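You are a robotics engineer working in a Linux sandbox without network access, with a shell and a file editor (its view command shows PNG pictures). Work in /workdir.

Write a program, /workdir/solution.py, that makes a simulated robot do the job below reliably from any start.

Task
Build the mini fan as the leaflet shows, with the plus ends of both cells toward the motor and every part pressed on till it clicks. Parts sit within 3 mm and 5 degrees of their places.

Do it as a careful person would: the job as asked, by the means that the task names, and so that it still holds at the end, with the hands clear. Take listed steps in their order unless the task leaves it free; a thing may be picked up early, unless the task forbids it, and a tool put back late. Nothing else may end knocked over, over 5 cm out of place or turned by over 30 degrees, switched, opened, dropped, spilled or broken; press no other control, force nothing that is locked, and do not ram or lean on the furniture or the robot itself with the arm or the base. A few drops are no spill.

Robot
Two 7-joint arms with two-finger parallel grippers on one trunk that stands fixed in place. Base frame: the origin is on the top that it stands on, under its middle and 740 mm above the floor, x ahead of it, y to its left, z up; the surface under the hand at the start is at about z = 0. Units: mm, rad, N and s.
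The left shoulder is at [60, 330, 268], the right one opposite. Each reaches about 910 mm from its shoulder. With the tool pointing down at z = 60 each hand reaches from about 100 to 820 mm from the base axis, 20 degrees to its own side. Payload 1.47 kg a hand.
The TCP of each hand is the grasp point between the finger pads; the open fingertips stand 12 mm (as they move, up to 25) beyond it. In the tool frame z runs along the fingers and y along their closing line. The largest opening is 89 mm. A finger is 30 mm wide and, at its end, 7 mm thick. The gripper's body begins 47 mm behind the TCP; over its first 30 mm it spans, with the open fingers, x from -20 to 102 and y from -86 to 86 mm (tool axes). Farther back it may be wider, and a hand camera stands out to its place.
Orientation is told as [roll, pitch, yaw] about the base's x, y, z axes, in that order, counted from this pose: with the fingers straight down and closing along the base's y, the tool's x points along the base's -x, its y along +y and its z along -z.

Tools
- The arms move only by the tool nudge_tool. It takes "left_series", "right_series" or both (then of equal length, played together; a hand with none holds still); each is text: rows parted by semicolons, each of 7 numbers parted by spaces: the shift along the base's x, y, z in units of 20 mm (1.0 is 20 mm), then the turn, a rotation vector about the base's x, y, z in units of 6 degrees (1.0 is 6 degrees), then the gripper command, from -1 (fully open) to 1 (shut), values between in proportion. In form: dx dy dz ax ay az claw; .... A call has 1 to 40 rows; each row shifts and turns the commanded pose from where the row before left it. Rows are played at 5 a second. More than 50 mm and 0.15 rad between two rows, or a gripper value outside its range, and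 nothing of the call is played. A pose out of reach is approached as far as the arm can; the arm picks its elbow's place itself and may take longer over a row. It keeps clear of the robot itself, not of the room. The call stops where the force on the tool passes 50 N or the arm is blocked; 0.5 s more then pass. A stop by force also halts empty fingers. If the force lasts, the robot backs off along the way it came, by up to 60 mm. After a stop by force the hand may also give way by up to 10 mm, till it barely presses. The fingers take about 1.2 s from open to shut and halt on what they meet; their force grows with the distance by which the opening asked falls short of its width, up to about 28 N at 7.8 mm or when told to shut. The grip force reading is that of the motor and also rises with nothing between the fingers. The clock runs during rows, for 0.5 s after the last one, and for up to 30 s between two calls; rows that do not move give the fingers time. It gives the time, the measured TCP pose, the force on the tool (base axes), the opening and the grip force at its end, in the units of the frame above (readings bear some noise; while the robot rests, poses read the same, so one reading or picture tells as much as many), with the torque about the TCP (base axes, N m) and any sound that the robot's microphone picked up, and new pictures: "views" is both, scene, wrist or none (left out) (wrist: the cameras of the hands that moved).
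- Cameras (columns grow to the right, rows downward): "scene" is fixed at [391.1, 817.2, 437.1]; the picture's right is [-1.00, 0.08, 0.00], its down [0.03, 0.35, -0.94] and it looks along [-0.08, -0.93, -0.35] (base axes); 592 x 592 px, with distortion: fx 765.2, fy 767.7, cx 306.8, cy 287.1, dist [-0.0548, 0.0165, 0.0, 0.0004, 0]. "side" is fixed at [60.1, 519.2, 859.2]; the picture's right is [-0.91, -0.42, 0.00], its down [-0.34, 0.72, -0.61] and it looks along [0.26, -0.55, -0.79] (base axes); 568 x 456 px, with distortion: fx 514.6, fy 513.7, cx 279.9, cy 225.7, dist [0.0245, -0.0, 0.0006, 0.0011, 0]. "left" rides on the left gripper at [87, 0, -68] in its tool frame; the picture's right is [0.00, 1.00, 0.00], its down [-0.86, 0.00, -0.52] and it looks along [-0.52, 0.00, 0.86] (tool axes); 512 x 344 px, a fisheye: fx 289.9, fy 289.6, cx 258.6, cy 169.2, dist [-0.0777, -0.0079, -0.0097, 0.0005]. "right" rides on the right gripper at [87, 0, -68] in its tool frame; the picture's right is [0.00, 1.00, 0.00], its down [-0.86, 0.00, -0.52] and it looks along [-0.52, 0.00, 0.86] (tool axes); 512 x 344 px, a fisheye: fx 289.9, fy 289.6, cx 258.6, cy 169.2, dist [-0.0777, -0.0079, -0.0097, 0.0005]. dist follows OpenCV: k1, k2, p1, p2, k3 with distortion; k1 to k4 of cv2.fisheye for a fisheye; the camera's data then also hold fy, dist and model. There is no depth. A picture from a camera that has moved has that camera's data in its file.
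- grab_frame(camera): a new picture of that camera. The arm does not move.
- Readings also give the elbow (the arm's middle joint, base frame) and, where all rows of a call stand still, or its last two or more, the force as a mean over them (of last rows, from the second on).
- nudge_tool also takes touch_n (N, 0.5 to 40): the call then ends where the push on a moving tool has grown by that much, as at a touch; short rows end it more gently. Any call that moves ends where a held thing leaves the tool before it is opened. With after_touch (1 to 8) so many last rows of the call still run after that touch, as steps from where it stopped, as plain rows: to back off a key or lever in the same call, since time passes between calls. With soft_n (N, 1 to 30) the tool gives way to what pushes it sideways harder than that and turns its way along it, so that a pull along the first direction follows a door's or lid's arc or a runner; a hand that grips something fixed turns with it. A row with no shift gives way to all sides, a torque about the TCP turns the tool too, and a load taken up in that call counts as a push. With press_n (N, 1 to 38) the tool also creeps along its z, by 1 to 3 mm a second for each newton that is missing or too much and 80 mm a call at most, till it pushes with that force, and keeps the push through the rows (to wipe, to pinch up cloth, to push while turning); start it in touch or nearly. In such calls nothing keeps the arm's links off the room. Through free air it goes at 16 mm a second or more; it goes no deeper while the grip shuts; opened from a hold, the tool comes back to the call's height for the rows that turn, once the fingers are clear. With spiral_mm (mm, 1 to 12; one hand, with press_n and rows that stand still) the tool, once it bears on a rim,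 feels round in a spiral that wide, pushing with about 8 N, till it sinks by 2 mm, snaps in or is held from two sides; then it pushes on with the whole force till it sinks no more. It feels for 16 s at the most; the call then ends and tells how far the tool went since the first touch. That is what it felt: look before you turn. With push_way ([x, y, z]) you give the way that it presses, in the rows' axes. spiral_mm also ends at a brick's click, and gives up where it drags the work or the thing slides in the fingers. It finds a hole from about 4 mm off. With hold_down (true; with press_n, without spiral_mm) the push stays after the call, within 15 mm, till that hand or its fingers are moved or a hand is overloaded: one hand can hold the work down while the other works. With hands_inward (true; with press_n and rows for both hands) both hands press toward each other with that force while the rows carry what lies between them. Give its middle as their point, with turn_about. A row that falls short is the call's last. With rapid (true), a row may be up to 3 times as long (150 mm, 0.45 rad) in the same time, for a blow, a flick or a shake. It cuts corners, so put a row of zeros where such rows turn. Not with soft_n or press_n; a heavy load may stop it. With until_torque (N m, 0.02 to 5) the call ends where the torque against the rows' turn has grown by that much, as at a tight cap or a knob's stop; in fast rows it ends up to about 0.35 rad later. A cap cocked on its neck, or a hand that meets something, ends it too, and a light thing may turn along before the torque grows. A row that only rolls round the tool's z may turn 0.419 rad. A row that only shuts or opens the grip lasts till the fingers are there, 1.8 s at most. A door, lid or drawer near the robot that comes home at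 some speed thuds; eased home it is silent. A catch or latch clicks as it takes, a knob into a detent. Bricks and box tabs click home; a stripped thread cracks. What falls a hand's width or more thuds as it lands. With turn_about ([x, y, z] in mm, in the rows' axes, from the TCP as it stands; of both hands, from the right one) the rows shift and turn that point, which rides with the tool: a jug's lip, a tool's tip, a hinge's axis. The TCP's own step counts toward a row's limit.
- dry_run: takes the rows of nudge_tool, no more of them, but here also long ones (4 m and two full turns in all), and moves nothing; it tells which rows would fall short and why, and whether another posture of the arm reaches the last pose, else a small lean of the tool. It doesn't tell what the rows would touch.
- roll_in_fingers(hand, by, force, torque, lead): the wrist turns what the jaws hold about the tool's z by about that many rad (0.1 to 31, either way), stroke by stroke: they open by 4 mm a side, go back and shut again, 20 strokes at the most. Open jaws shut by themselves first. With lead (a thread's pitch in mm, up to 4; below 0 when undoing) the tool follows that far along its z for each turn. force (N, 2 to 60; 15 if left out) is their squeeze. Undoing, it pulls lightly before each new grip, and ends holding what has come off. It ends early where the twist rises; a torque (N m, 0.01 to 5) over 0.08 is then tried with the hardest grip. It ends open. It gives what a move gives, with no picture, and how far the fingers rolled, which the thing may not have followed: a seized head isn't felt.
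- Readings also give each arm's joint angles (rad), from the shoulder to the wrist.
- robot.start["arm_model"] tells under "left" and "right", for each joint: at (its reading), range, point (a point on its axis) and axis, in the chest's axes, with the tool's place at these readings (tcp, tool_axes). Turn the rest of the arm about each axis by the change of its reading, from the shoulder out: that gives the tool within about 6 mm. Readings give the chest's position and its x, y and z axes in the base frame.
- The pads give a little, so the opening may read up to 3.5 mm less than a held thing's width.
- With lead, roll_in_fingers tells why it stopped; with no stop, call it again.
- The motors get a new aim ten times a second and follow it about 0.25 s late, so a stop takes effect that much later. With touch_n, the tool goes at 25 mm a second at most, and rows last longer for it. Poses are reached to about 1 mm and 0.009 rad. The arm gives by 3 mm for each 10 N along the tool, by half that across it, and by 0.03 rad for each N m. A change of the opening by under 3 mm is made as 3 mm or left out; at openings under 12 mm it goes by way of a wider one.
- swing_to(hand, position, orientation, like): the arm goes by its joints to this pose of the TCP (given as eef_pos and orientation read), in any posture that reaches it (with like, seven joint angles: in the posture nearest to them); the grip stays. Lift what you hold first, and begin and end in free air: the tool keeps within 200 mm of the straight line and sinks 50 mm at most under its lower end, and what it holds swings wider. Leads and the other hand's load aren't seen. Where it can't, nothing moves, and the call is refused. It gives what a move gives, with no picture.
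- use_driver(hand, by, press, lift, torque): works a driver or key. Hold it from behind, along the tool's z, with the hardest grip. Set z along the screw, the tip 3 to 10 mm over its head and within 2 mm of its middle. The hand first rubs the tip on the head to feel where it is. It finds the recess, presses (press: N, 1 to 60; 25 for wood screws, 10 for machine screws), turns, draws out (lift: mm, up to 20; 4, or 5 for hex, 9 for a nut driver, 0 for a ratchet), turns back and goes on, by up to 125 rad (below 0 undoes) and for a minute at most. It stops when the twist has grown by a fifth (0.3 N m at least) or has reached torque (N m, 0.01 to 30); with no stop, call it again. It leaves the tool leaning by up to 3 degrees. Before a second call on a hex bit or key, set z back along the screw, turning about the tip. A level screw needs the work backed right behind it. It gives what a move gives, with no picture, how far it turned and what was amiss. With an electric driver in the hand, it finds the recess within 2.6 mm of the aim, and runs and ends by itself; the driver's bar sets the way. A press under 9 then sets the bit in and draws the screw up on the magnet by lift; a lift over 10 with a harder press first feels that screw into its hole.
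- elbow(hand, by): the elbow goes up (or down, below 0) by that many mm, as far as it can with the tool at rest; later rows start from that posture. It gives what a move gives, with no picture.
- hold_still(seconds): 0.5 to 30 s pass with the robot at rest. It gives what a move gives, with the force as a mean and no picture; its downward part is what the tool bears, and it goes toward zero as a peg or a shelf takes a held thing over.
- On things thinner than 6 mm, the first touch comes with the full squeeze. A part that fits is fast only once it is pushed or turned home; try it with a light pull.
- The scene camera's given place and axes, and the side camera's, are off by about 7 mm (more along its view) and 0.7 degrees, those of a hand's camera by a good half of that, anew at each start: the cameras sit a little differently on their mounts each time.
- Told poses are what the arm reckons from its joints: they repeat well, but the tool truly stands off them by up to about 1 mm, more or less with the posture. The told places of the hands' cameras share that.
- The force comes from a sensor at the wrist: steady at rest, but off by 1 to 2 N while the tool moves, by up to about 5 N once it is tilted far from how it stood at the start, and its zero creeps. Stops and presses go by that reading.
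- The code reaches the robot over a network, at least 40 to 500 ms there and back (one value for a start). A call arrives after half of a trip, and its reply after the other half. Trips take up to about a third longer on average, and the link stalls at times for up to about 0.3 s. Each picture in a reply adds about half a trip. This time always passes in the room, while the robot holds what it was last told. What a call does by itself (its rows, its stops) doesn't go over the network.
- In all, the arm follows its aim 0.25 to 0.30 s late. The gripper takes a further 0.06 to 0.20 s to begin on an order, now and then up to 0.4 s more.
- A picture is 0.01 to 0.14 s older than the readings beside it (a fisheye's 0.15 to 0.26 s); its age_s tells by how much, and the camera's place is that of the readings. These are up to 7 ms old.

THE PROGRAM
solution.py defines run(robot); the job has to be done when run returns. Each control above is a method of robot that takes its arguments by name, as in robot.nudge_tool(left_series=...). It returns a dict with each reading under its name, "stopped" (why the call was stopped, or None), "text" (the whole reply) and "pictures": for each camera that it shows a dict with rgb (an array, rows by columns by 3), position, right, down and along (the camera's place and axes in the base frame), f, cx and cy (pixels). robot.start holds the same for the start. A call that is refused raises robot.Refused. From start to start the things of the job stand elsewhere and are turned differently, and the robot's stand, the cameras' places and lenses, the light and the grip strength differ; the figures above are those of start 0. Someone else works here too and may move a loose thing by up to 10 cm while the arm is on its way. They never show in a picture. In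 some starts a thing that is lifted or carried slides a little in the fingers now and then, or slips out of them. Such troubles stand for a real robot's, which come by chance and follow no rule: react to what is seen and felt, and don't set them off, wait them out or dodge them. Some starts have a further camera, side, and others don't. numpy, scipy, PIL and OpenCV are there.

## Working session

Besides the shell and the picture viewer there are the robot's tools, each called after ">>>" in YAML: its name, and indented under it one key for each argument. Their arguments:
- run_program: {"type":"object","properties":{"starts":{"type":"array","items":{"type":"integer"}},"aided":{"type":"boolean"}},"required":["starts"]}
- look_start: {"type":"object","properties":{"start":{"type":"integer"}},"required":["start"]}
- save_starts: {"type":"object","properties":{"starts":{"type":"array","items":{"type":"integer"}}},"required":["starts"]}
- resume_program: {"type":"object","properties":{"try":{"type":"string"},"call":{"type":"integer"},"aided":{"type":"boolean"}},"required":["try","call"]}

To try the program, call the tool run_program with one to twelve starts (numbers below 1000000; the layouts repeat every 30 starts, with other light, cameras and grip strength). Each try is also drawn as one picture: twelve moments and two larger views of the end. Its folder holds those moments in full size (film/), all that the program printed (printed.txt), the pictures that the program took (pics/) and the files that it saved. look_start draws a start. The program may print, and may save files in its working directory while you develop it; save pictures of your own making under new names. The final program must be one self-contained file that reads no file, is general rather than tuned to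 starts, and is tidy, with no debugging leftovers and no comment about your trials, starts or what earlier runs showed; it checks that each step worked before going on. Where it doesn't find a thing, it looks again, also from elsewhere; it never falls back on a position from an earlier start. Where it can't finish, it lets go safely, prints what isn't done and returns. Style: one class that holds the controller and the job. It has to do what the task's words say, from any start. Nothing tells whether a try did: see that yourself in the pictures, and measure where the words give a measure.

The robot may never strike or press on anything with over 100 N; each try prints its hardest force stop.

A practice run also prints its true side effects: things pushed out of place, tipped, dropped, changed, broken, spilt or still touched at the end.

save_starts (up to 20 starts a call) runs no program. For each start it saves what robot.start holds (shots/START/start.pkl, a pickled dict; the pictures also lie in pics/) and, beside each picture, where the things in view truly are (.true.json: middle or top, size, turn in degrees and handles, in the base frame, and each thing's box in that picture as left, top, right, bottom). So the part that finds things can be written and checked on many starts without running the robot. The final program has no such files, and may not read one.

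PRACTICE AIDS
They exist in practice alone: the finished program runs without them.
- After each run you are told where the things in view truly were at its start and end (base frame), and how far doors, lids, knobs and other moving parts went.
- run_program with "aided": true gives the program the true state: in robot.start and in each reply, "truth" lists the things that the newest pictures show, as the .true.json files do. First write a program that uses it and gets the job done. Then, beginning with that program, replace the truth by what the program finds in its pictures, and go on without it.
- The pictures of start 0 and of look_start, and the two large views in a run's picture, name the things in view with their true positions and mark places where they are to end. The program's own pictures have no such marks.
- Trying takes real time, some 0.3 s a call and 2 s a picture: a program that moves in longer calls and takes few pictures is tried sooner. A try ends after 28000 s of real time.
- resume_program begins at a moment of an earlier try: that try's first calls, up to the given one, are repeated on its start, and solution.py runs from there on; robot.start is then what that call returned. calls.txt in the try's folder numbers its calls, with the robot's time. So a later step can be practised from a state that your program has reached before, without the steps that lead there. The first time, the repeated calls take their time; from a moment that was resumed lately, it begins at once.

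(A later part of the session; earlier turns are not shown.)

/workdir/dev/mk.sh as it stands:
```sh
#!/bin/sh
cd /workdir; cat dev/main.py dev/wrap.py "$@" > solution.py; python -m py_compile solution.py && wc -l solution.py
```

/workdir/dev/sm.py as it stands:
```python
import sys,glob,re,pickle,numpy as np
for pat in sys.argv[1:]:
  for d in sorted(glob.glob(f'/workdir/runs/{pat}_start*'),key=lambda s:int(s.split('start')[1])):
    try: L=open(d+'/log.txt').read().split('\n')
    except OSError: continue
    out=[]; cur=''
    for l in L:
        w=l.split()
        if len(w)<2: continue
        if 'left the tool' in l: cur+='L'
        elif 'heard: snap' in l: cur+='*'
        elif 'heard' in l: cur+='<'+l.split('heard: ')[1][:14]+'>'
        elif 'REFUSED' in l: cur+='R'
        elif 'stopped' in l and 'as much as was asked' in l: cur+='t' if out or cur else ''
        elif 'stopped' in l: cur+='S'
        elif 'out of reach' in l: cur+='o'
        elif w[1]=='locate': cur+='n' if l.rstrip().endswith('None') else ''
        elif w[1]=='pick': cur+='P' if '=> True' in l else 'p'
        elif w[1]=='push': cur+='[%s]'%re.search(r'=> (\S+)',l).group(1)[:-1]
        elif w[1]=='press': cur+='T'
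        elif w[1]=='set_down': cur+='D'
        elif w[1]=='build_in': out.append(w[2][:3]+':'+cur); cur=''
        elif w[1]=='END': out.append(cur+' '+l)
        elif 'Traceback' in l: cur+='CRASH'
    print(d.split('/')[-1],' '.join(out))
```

```bash
cd /workdir; python dev/sm.py 034; for s in 71 79 76 72; do echo == $s; sed -n '/TWIST/,$p' runs/034_start$s/log.txt | grep -v "swing\|adjust" | sed 's/([^)]*|[^)]*|[^)]*)//g' | cut -c1-210 | head -32; done
```

```text
034_start63 mot:P*[-0.0] dis:P[7.6]*[-0.8]  290.5 END done 2
034_start64 mot:P*[-0.2] dis:P[8.8]*[-0.8]  226.1 END done 2
034_start67 mot:P*[-0.2] dis:P[3.3]*[-0.2]  210.6 END done 2
034_start71 mot:P*[0.2] dis:pP[3.8]*[-1.3]  259.8 END done 2
034_start72 mot:P*[-0.3] dis:P[4.9]*[-1.1]  225.8 END done 2
034_start76 mot:P*[0.0] dis:P[9.9]*[-1.5]  217.6 END done 2
034_start78 mot:P*[-0.5] dis:P[4.4]*[-2.2]  212.4 END done 2
034_start79 mot:P*[0.0] dis:PLpP[4.2]*[-0.6]  248.0 END done 2
== 71
219.8 TWIST -7
229.7 push dish P(352.2,-36.0,67.0|-0.1,1.5,-89.2) 7 => 3.80 12.3:0 10.3:0 9.3:4 9.3:4 9.1:7 5.0:1 3.8:0 3.8:-0
230.9    pic 29 1_check_hold [([352.0, -36.0, 52.0], -83.0, 1, 45.0)]
230.9 fit dish [view] P(351.8,-35.7,45.4|-0.2,0.3,-90.2) [3,2,3,0.04,0.15,0.15] [24,16,10,7,5,3] => [P(351.8,-35.7,45.5|-0.5,-0.3,-83.6),0.63] 
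230.9 check_hold  => None P(0.0,-0.1,-25.1|-0.3,-2.2,5.7) P(352.0,-36.2,70.8|-0.1,1.5,-89.2) w57.6 True
233.9    pic 30 1_check_hold [([352.0, -36.0, 52.0], -90.0, 1, 45.0)]
233.9 fit dish [view] P(352.0,-35.6,45.4|-0.5,-0.3,-90.1) [3,2,3,0.04,0.15,0.15] [24,16,10,7,5,3] => [P(351.9,-35.7,45.2|-0.3,-0.5,-89.8),0.63] 
233.9 check_hold  => None P(0.0,-0.1,-25.1|-0.3,-2.2,5.7) P(352.1,-36.1,70.7|-0.1,1.5,-95.7) w57.6 True
241.1    !! nudge_tool heard: snap
243.1 push dish P(351.9,-36.3,67.0|0.1,2.2,-95.8) 22 => -1.37 1.6:0 0.4:2 0.3:6 0.2:7 0.2:9 0.0:14 -0.4:15 -1.4:15 -1.2:-0
246.2 insert dish => True 
253.3    pic 31 1_inspect [([352.0, -37.0, 47.0], -89.0, 0, 41.0)]
253.3 fit dish [view] P(351.4,-35.2,41.8|0.0,0.0,-90.2) [1,1,2,0.05,0.10,0.10] => [P(351.2,-35.6,41.6|-0.5,0.8,-89.4),0.63] 
253.3 sits dish P(351.2,-35.6,41.6|-0.5,0.8,-89.4) => True 
253.3 build_in dish => None 
259.8 END done 2
== 79
217.2 TWIST -7
223.8 push dish P(352.2,-35.1,64.7|0.1,-0.1,-83.0) 7 => 4.26 11.9:0 11.0:0 8.7:0 6.5:-0 4.3:0 4.4:-0
224.8    pic 34 1_check_hold [([353.0, -36.0, 52.0], -83.0, 0, 45.0)]
224.8 fit dish [view] P(352.8,-35.5,45.2|-0.1,0.4,-90.0) [3,2,3,0.04,0.15,0.15] [24,16,10,7,5,3] => [P(352.8,-35.9,45.1|-0.3,-0.3,-83.3),0.60] 
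224.8 check_hold  => None P(0.8,0.2,-23.6|-0.3,-0.6,-0.0) P(352.3,-34.9,69.1|0.3,0.1,-83.1) w57.9 True
227.2    pic 35 1_check_hold [([353.0, -36.0, 51.0], -90.0, 0, 45.0)]
227.2 fit dish [view] P(352.7,-36.0,44.9|-0.3,-0.3,-89.5) [3,2,3,0.04,0.15,0.15] [24,16,10,7,5,3] => [P(352.7,-36.1,44.7|-0.2,-0.5,-89.5),0.63] 
227.2 check_hold  => None P(0.8,0.2,-23.6|-0.3,-0.6,-0.0) P(352.3,-34.9,68.9|0.3,0.1,-89.3) w57.9 True
231.4    !! nudge_tool heard: snap
233.1 push dish P(352.3,-35.0,64.9|0.3,0.6,-89.7) 22 => -0.67 1.8:-0 1.0:1 0.8:6 0.7:10 0.7:12 -0.7:14 -0.5:1
235.9 insert dish => True 
242.2    pic 36 1_inspect [([353.0, -36.0, 47.0], -90.0, 0, 41.0)]
242.2 fit dish [view] P(352.8,-35.4,41.2|0.0,0.0,-89.7) [1,1,2,0.05,0.10,0.10] => [P(353.0,-36.0,40.9|-0.5,0.6,-88.5),0.60] 
242.2 sits dish P(353.0,-36.0,40.9|-0.5,0.6,-88.5) => True 
242.2 build_in dish => None 
248.0 END done 2
== 76
180.0 TWIST 12
188.6 push dish P(352.4,-36.9,65.2|0.0,-0.1,-102.5) 7 => 9.98 11.9:0 10.3:1 10.2:3 10.1:6 10.0:8 10.3:1
189.7    pic 25 1_check_hold [([352.0, -37.0, 57.0], -102.0, 0, 51.0)]
189.7 fit dish [view] P(351.9,-37.0,51.3|-0.4,0.5,-90.1) [3,2,3,0.04,0.15,0.15] [24,16,10,7,5,3] => [P(352.1,-37.6,50.6|-0.2,-0.4,-101.8),0.76] 
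189.7 check_hold  => None P(0.5,-0.1,-24.6|0.2,-0.8,0.6) P(352.5,-36.9,75.5|-0.1,0.0,-102.1) w58.0 True
192.4    pic 26 1_check_hold [([352.0, -37.0, 57.0], -91.0, 0, 51.0)]
192.4 fit dish [view] P(352.2,-37.8,50.4|-0.2,-0.5,-91.0) [3,2,3,0.04,0.15,0.15] [24,16,10,7,5,3] => [P(352.0,-37.7,50.3|-0.2,-0.6,-91.2),0.75] 
192.4 check_hold  => None P(0.5,-0.1,-24.6|0.2,-0.8,0.6) P(352.4,-37.0,75.3|-0.1,-0.1,-91.3) w58.0 True
200.2    !! nudge_tool heard: snap
201.8 push dish P(352.1,-36.6,65.9|-0.2,0.8,-90.8) 22 => -1.53 7.4:0 5.4:0 3.9:0 1.7:0 0.4:3 0.4:5 0.3:7 0.2:13 0.1:15 -1.5:15 -1.3:0
204.7 insert dish => True 
211.6    pic 27 1_inspect [([352.0, -36.0, 47.0], -91.0, 0, 41.0)]
211.6 fit dish [view] P(351.4,-35.8,41.3|0.0,0.0,-90.3) [1,1,2,0.05,0.10,0.10] => [P(351.4,-36.2,40.9|-0.4,1.1,-91.0),0.62] 
211.6 sits dish P(351.4,-36.2,40.9|-0.4,1.1,-91.0) => True 
211.6 build_in dish => None 
217.6 END done 2
== 72
191.6 TWIST 0
199.6 push dish P(353.4,-36.0,67.4|-0.8,1.3,-90.8) 7 => 4.99 12.7:0 10.4:-0 9.0:0 6.2:0 5.0:0 5.1:0
200.7    pic 25 1_check_hold [([352.0, -36.0, 53.0], -90.0, 1, 46.0)]
200.7 fit dish [view] P(352.8,-35.7,47.2|0.0,0.3,-90.3) [3,2,3,0.04,0.15,0.15] [24,16,10,7,5,3] => [P(352.7,-35.9,47.2|-0.3,0.6,-90.4),0.65] 
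200.7 check_hold  => None P(0.2,-0.3,-25.0|0.8,-1.4,0.8) P(353.4,-35.8,72.5|-0.5,1.2,-90.9) w58.1 True
208.0    !! nudge_tool heard: snap
209.8 push dish P(353.4,-36.0,67.4|-0.8,1.3,-90.8) 22 => -1.11 2.9:0 1.1:0 0.4:4 0.4:6 0.3:8 0.3:10 0.2:14 0.1:15 -1.1:17 -0.9:1
212.7 insert dish => True 
219.4    pic 26 1_inspect [([352.0, -36.0, 47.0], -90.0, 0, 41.0)]
219.4 fit dish [view] P(352.9,-34.9,42.4|0.0,0.0,-90.0) [1,1,2,0.05,0.10,0.10] => [P(353.1,-35.3,41.8|-0.1,1.1,-89.8),0.65] 
219.4 sits dish P(353.1,-35.3,41.8|-0.1,1.1,-89.8) => True 
219.4 build_in dish => None 
225.8 END done 2
```

```bash
cd /workdir && dev/mk.sh
```

```text
1127 solution.py
```

>>> run_program:
  starts: [81,82,83,85,86,87,88,89,90,91,92,93]
  aided: true

```text
start 81: the program ran to its end; ended at 526 s after 430 calls; force stops 0; side effects: none; picture: runs/035_start81/film.png
truly, at the start (base frame, mm): fan motor middle [280.0, -45.0, 42.0], turned -90.0 degrees; guard dish middle [285.0, -120.0, 31.0], turned -90.0 degrees; fan propeller middle [370.0, -40.0, 41.0], turned -90.0 degrees; guard cage middle [385.0, -120.0, 36.0], turned -90.0 degrees; blue cell middle [265.0, 330.0, 32.0], turned -90.0 degrees; blue cell middle [315.0, 330.0, 32.0], turned -90.0 degrees; battery cover middle [420.0, 330.0, 35.0], turned -90.0 degrees; mini fan leaflet middle [620.0, 167.0, 133.0], turned -93.0 degrees; fan stick middle [357.0, 145.0, 38.0], turned -90.0 degrees; mini fan board middle [350.0, 125.0, 21.0], turned -90.0 degrees
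truly, at the end (base frame, mm): fan motor middle [352.0, 64.0, 45.0], turned -90.0 degrees; guard dish middle [352.0, 64.0, 47.0], turned -90.0 degrees; fan propeller middle [352.0, 64.0, 61.0], turned -91.0 degrees; guard cage middle [352.0, 64.0, 60.0], turned -91.0 degrees; blue cell middle [359.0, 208.0, 45.0], turned -90.0 degrees; blue cell middle [359.0, 152.0, 45.0], turned -90.0 degrees; battery cover middle [359.0, 180.0, 45.0], turned -90.0 degrees
The fan is built: all seven parts have clicked.

start 82: the program ran to its end; ended at 548 s after 431 calls; force stops 0; side effects: none; picture: runs/035_start82/film.png
truly, at the start (base frame, mm): fan motor middle [280.0, -145.0, 42.0], turned -90.0 degrees; guard dish middle [285.0, -220.0, 31.0], turned -90.0 degrees; fan propeller middle [370.0, -140.0, 41.0], turned -90.0 degrees; guard cage middle [385.0, -220.0, 36.0], turned -90.0 degrees; blue cell middle [265.0, 230.0, 32.0], turned -90.0 degrees; blue cell middle [315.0, 230.0, 32.0], turned -90.0 degrees; battery cover middle [420.0, 230.0, 35.0], turned -90.0 degrees; fan stick middle [357.0, 45.0, 38.0], turned -90.0 degrees; mini fan leaflet middle [623.0, 43.0, 133.0], turned -93.0 degrees; mini fan board middle [350.0, 25.0, 21.0], turned -90.0 degrees
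truly, at the end (base frame, mm): fan motor middle [352.0, -36.0, 45.0], turned -91.0 degrees; guard dish middle [352.0, -36.0, 47.0], turned -90.0 degrees; fan propeller middle [352.0, -36.0, 61.0], turned -90.0 degrees; guard cage middle [352.0, -36.0, 60.0], turned -89.0 degrees; blue cell middle [360.0, 52.0, 45.0], turned -91.0 degrees; blue cell middle [361.0, 108.0, 44.0], turned -91.0 degrees; battery cover middle [360.0, 80.0, 45.0], turned -90.0 degrees
The fan is built: all seven parts have clicked.

start 83: the program ran to its end; ended at 515 s after 408 calls; force stops 0; side effects: none; picture: runs/035_start83/film.png
truly, at the start (base frame, mm): fan motor middle [280.0, -145.0, 42.0], turned -90.0 degrees; guard dish middle [285.0, -220.0, 31.0], turned -90.0 degrees; fan propeller middle [370.0, -140.0, 41.0], turned -90.0 degrees; guard cage middle [385.0, -220.0, 36.0], turned -90.0 degrees; blue cell middle [265.0, 230.0, 32.0], turned -90.0 degrees; blue cell middle [315.0, 230.0, 32.0], turned -90.0 degrees; battery cover middle [420.0, 230.0, 35.0], turned -90.0 degrees; fan stick middle [357.0, 45.0, 38.0], turned -90.0 degrees; mini fan board middle [350.0, 25.0, 21.0], turned -90.0 degrees; mini fan leaflet middle [627.0, 57.0, 133.0], turned -92.0 degrees
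truly, at the end (base frame, mm): fan motor middle [353.0, -36.0, 45.0], turned -90.0 degrees; guard dish middle [353.0, -36.0, 47.0], turned -90.0 degrees; fan propeller middle [353.0, -36.0, 61.0], turned -89.0 degrees; guard cage middle [353.0, -36.0, 60.0], turned -90.0 degrees; blue cell middle [361.0, 108.0, 44.0], turned -90.0 degrees; blue cell middle [361.0, 52.0, 44.0], turned -90.0 degrees; battery cover middle [361.0, 80.0, 45.0], turned -90.0 degrees
The fan is built: all seven parts have clicked.

start 85: the program ran to its end; ended at 505 s after 447 calls; force stops 0; side effects: none; picture: runs/035_start85/film.png
truly, at the start (base frame, mm): fan motor middle [280.0, -245.0, 42.0], turned -90.0 degrees; guard dish middle [285.0, -320.0, 31.0], turned -90.0 degrees; fan propeller middle [370.0, -240.0, 41.0], turned -90.0 degrees; guard cage middle [385.0, -320.0, 36.0], turned -90.0 degrees; blue cell middle [265.0, 130.0, 32.0], turned -90.0 degrees; blue cell middle [315.0, 130.0, 32.0], turned -90.0 degrees; battery cover middle [420.0, 130.0, 35.0], turned -90.0 degrees; fan stick middle [358.0, -55.0, 38.0], turned -90.0 degrees; mini fan leaflet middle [617.0, -112.0, 133.0], turned -88.0 degrees; mini fan board middle [350.0, -75.0, 21.0], turned -90.0 degrees
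truly, at the end (base frame, mm): fan motor middle [353.0, -136.0, 45.0], turned -90.0 degrees; guard dish middle [353.0, -136.0, 47.0], turned -90.0 degrees; fan propeller middle [353.0, -136.0, 61.0], turned -89.0 degrees; guard cage middle [353.0, -136.0, 60.0], turned -78.0 degrees; blue cell middle [360.0, -48.0, 44.0], turned -90.0 degrees; blue cell middle [360.0, 8.0, 44.0], turned -90.0 degrees; battery cover middle [360.0, -20.0, 45.0], turned -90.0 degrees
The fan is built: all seven parts have clicked.

start 86: the program ran to its end; ended at 553 s after 448 calls; force stops 0; side effects: none; picture: runs/035_start86/film.png
truly, at the start (base frame, mm): fan motor middle [230.0, -145.0, 42.0], turned -90.0 degrees; guard dish middle [235.0, -220.0, 31.0], turned -90.0 degrees; fan propeller middle [320.0, -140.0, 41.0], turned -90.0 degrees; guard cage middle [335.0, -220.0, 36.0], turned -90.0 degrees; blue cell middle [215.0, 230.0, 32.0], turned -90.0 degrees; blue cell middle [265.0, 230.0, 32.0], turned -90.0 degrees; battery cover middle [370.0, 230.0, 35.0], turned -90.0 degrees; mini fan leaflet middle [581.0, 40.0, 133.0], turned -91.0 degrees; fan stick middle [307.0, 45.0, 38.0], turned -90.0 degrees; mini fan board middle [300.0, 25.0, 21.0], turned -90.0 degrees
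truly, at the end (base frame, mm): fan motor middle [302.0, -36.0, 45.0], turned -89.0 degrees; guard dish middle [302.0, -36.0, 47.0], turned -90.0 degrees; fan propeller middle [302.0, -36.0, 61.0], turned -91.0 degrees; guard cage middle [302.0, -36.0, 60.0], turned -90.0 degrees; blue cell middle [309.0, 108.0, 44.0], turned -90.0 degrees; blue cell middle [309.0, 52.0, 44.0], turned -90.0 degrees; battery cover middle [309.0, 80.0, 45.0], turned -90.0 degrees
The fan is built: all seven parts have clicked.

start 87: the program ran to its end; ended at 690 s after 566 calls; force stops 0; side effects: none; picture: runs/035_start87/film.png
truly, at the start (base frame, mm): fan motor middle [280.0, -145.0, 42.0], turned -90.0 degrees; guard dish middle [285.0, -220.0, 31.0], turned -90.0 degrees; fan propeller middle [370.0, -140.0, 41.0], turned -90.0 degrees; guard cage middle [385.0, -220.0, 36.0], turned -90.0 degrees; blue cell middle [265.0, 230.0, 32.0], turned -90.0 degrees; blue cell middle [315.0, 230.0, 32.0], turned -90.0 degrees; battery cover middle [420.0, 230.0, 35.0], turned -90.0 degrees; fan stick middle [357.0, 45.0, 38.0], turned -90.0 degrees; mini fan board middle [350.0, 25.0, 21.0], turned -90.0 degrees; mini fan leaflet middle [631.0, 6.0, 133.0], turned -89.0 degrees
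truly, at the end (base frame, mm): fan motor middle [352.0, -36.0, 45.0], turned -90.0 degrees; guard dish middle [352.0, -36.0, 47.0], turned -90.0 degrees; fan propeller middle [352.0, -36.0, 61.0], turned -90.0 degrees; guard cage middle [352.0, -36.0, 60.0], turned -90.0 degrees; blue cell middle [360.0, 52.0, 45.0], turned -91.0 degrees; blue cell middle [360.0, 108.0, 44.0], turned -90.0 degrees; battery cover middle [360.0, 80.0, 45.0], turned -91.0 degrees
The fan is built: all seven parts have clicked.

start 88: the program ran to its end; ended at 517 s after 467 calls; force stops 0; side effects: none; picture: runs/035_start88/film.png
truly, at the start (base frame, mm): fan motor middle [280.0, -95.0, 42.0], turned -90.0 degrees; guard dish middle [285.0, -170.0, 31.0], turned -90.0 degrees; fan propeller middle [370.0, -90.0, 41.0], turned -90.0 degrees; guard cage middle [385.0, -170.0, 36.0], turned -90.0 degrees; blue cell middle [265.0, 280.0, 32.0], turned -90.0 degrees; blue cell middle [315.0, 280.0, 32.0], turned -90.0 degrees; battery cover middle [420.0, 280.0, 35.0], turned -90.0 degrees; fan stick middle [357.0, 95.0, 38.0], turned -90.0 degrees; mini fan board middle [350.0, 75.0, 21.0], turned -90.0 degrees; mini fan leaflet middle [624.0, 93.0, 133.0], turned -89.0 degrees
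truly, at the end (base frame, mm): fan motor middle [353.0, 12.0, 45.0], turned -90.0 degrees; guard dish middle [353.0, 12.0, 47.0], turned -90.0 degrees; fan propeller middle [353.0, 12.0, 61.0], turned -90.0 degrees; guard cage middle [353.0, 12.0, 60.0], turned -89.0 degrees; blue cell middle [361.0, 100.0, 44.0], turned -90.0 degrees; blue cell middle [361.0, 156.0, 45.0], turned -90.0 degrees; battery cover middle [361.0, 128.0, 45.0], turned -90.0 degrees
The fan is built: all seven parts have clicked.

start 89: the program ran to its end; ended at 466 s after 403 calls; force stops 0; side effects: none; picture: runs/035_start89/film.png
truly, at the start (base frame, mm): fan motor middle [280.0, -145.0, 42.0], turned -90.0 degrees; guard dish middle [285.0, -220.0, 31.0], turned -90.0 degrees; fan propeller middle [370.0, -140.0, 41.0], turned -90.0 degrees; guard cage middle [385.0, -220.0, 36.0], turned -90.0 degrees; blue cell middle [265.0, 230.0, 32.0], turned -90.0 degrees; blue cell middle [315.0, 230.0, 32.0], turned -90.0 degrees; battery cover middle [420.0, 230.0, 35.0], turned -90.0 degrees; fan stick middle [357.0, 45.0, 38.0], turned -90.0 degrees; mini fan board middle [350.0, 25.0, 21.0], turned -90.0 degrees; mini fan leaflet middle [626.0, 49.0, 133.0], turned -88.0 degrees
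truly, at the end (base frame, mm): fan motor middle [352.0, -36.0, 45.0], turned -90.0 degrees; guard dish middle [352.0, -36.0, 47.0], turned -90.0 degrees; fan propeller middle [352.0, -36.0, 61.0], turned -90.0 degrees; guard cage middle [352.0, -36.0, 60.0], turned -90.0 degrees; blue cell middle [360.0, 52.0, 45.0], turned -90.0 degrees; blue cell middle [361.0, 108.0, 45.0], turned -90.0 degrees; battery cover middle [360.0, 80.0, 45.0], turned -90.0 degrees
The fan is built: all seven parts have clicked.

start 90: the program ran to its end; ended at 476 s after 411 calls; force stops 0; side effects: none; picture: runs/035_start90/film.png
truly, at the start (base frame, mm): fan motor middle [230.0, -145.0, 42.0], turned -90.0 degrees; guard dish middle [235.0, -220.0, 31.0], turned -90.0 degrees; fan propeller middle [320.0, -140.0, 41.0], turned -90.0 degrees; guard cage middle [335.0, -220.0, 36.0], turned -90.0 degrees; blue cell middle [215.0, 230.0, 32.0], turned -90.0 degrees; blue cell middle [265.0, 230.0, 32.0], turned -90.0 degrees; battery cover middle [370.0, 230.0, 35.0], turned -90.0 degrees; mini fan leaflet middle [580.0, -24.0, 133.0], turned -90.0 degrees; fan stick middle [307.0, 45.0, 38.0], turned -90.0 degrees; mini fan board middle [300.0, 25.0, 21.0], turned -90.0 degrees
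truly, at the end (base frame, mm): fan motor middle [303.0, -36.0, 45.0], turned -90.0 degrees; guard dish middle [303.0, -36.0, 47.0], turned -90.0 degrees; fan propeller middle [303.0, -36.0, 61.0], turned -90.0 degrees; guard cage middle [303.0, -36.0, 60.0], turned -89.0 degrees; blue cell middle [310.0, 108.0, 46.0], turned -90.0 degrees; blue cell middle [311.0, 52.0, 45.0], turned -90.0 degrees; battery cover middle [311.0, 80.0, 45.0], turned -90.0 degrees
The fan is built: all seven parts have clicked.

start 91: the program ran to its end; ended at 513 s after 409 calls; force stops 0; side effects: none; picture: runs/035_start91/film.png
truly, at the start (base frame, mm): fan motor middle [280.0, -145.0, 42.0], turned -90.0 degrees; guard dish middle [285.0, -220.0, 31.0], turned -90.0 degrees; fan propeller middle [370.0, -140.0, 41.0], turned -90.0 degrees; guard cage middle [385.0, -220.0, 36.0], turned -90.0 degrees; blue cell middle [265.0, 230.0, 32.0], turned -90.0 degrees; blue cell middle [315.0, 230.0, 32.0], turned -90.0 degrees; battery cover middle [420.0, 230.0, 35.0], turned -90.0 degrees; mini fan leaflet middle [629.0, -9.0, 133.0], turned -90.0 degrees; fan stick middle [357.0, 45.0, 38.0], turned -90.0 degrees; mini fan board middle [350.0, 25.0, 21.0], turned -90.0 degrees
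truly, at the end (base frame, mm): fan motor middle [353.0, -36.0, 45.0], turned -90.0 degrees; guard dish middle [353.0, -36.0, 47.0], turned -90.0 degrees; fan propeller middle [353.0, -36.0, 61.0], turned -90.0 degrees; guard cage middle [353.0, -36.0, 60.0], turned -90.0 degrees; blue cell middle [360.0, 52.0, 44.0], turned -90.0 degrees; blue cell middle [361.0, 108.0, 44.0], turned -90.0 degrees; battery cover middle [360.0, 80.0, 45.0], turned -90.0 degrees
The fan is built: all seven parts have clicked.

start 92: the program ran to its end; ended at 496 s after 427 calls; force stops 0; side effects: none; picture: runs/035_start92/film.png
truly, at the start (base frame, mm): fan motor middle [280.0, -145.0, 42.0], turned -90.0 degrees; guard dish middle [285.0, -220.0, 31.0], turned -90.0 degrees; fan propeller middle [370.0, -140.0, 41.0], turned -90.0 degrees; guard cage middle [385.0, -220.0, 36.0], turned -90.0 degrees; blue cell middle [265.0, 230.0, 32.0], turned -90.0 degrees; blue cell middle [315.0, 230.0, 32.0], turned -90.0 degrees; battery cover middle [420.0, 230.0, 35.0], turned -90.0 degrees; fan stick middle [357.0, 45.0, 38.0], turned -90.0 degrees; mini fan board middle [350.0, 25.0, 21.0], turned -90.0 degrees; mini fan leaflet middle [623.0, 23.0, 133.0], turned -87.0 degrees
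truly, at the end (base frame, mm): fan motor middle [352.0, -37.0, 45.0], turned -90.0 degrees; guard dish middle [352.0, -37.0, 47.0], turned -89.0 degrees; fan propeller middle [352.0, -37.0, 61.0], turned -90.0 degrees; guard cage middle [352.0, -37.0, 60.0], turned -90.0 degrees; blue cell middle [360.0, 107.0, 44.0], turned -90.0 degrees; blue cell middle [360.0, 51.0, 44.0], turned -90.0 degrees; battery cover middle [360.0, 79.0, 45.0], turned -90.0 degrees
The fan is built: all seven parts have clicked.

start 93: the program ran to its end; ended at 620 s after 442 calls; force stops 0; side effects: none; picture: runs/035_start93/film.png
truly, at the start (base frame, mm): fan motor middle [280.0, -45.0, 42.0], turned -90.0 degrees; guard dish middle [285.0, -120.0, 31.0], turned -90.0 degrees; fan propeller middle [370.0, -40.0, 41.0], turned -90.0 degrees; guard cage middle [385.0, -120.0, 36.0], turned -90.0 degrees; blue cell middle [265.0, 330.0, 32.0], turned -90.0 degrees; blue cell middle [315.0, 330.0, 32.0], turned -90.0 degrees; battery cover middle [420.0, 330.0, 35.0], turned -90.0 degrees; mini fan leaflet middle [626.0, 144.0, 133.0], turned -86.0 degrees; fan stick middle [357.0, 145.0, 38.0], turned -90.0 degrees; mini fan board middle [350.0, 125.0, 21.0], turned -90.0 degrees
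truly, at the end (base frame, mm): fan motor middle [353.0, 64.0, 45.0], turned -90.0 degrees; guard dish middle [353.0, 64.0, 47.0], turned -90.0 degrees; fan propeller middle [353.0, 64.0, 61.0], turned -90.0 degrees; guard cage middle [353.0, 64.0, 60.0], turned -90.0 degrees; blue cell middle [361.0, 152.0, 45.0], turned -90.0 degrees; blue cell middle [361.0, 208.0, 44.0], turned -90.0 degrees; battery cover middle [361.0, 180.0, 45.0], turned -90.0 degrees
The fan is built: all seven parts have clicked.
```

```bash
cd /workdir; python dev/sm.py 035
```

```text
035_start81 mot:P*[-0.5] dis:P[4.1]*[-1.0] pro:P*[-0.2] cag:P*[-0.0] fir:P*[-0.2] sec:P*[-0.0] cov:pP*[-0.1]  526.1 END done 7
035_start82 mot:P*[0.0] dis:nP[2.7]*[0.1] pro:P*[0.3] cag:P*[0.1] fir:P[5.0]*[0.1]T sec:P*[-0.4] cov:P*[0.3]  547.7 END done 7
035_start83 mot:P*[-0.3] dis:P[4.7]*[-1.7] pro:P*[-0.0] cag:P*[-0.0] fir:P*[-0.8] sec:P*[-0.8] cov:P*[-0.2]  514.9 END done 7
035_start85 mot:P*[-0.9] dis:P[4.8]*[-1.8] pro:P*[-0.2] cag:nP*[-1.1] fir:P*[-0.3] sec:P[4.5]*[-1.0]T cov:P*[0.1]  505.1 END done 7
035_start86 mot:P*[0.0] dis:P[3.8]*[-0.2] pro:P*[-0.5] cag:nP*[-0.1] fir:P[4.2]*[-0.3]T sec:P[4.8]*[-0.2]T cov:P*[0.1]  553.0 END done 7
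035_start87 mot:P*[0.1] dis:P[3.8]*[-0.1] pro:P*[-0.2] cag:P*[0.0] fir:PLP[4.8]*[0.5]T sec:opPtDP*[-0.0] cov:P*[0.2]  689.5 END done 7
035_start88 mot:P*[-0.0] dis:P[4.8]*[-0.6] pro:P*[-0.0] cag:P*[0.2] fir:P[4.4]*[-0.7]T sec:P[4.5]*[-0.0]T cov:P*[-0.1]  516.9 END done 7
035_start89 mot:P*[-0.0] dis:P[4.1]*[0.0] pro:P*[-0.1] cag:P*[0.2] fir:P*[-0.3] sec:P*[-0.4] cov:P*[0.0]  465.6 END done 7
035_start90 mot:P*[-0.6] dis:P[4.9]*[-0.4] pro:P*[-0.3] cag:P*[-0.2] fir:P*[0.2] sec:P*[2.5] cov:P*[-0.2]  476.2 END done 7
035_start91 mot:P*[-0.3] dis:P[4.5]*[-1.2] pro:P*[-0.2] cag:P*[-1.3] fir:P*[-0.9] sec:P*[-0.2] cov:P*[0.2]  512.4 END done 7
035_start92 mot:P*[-0.0] dis:P[3.9][-3.3]*[-0.9]LT pro:P*[-0.0] cag:P*[-0.1] fir:P*[-0.6] sec:P*[-0.5] cov:P*[-0.3]  496.4 END done 7
035_start93 mot:P*[-0.3] dis:P[4.4]*[-3.5] pro:P*[-0.3] cag:P*[-0.1] fir:P[4.5]*[0.4]T sec:P*[-0.7] cov:P*[-0.0]  619.7 END done 7
```

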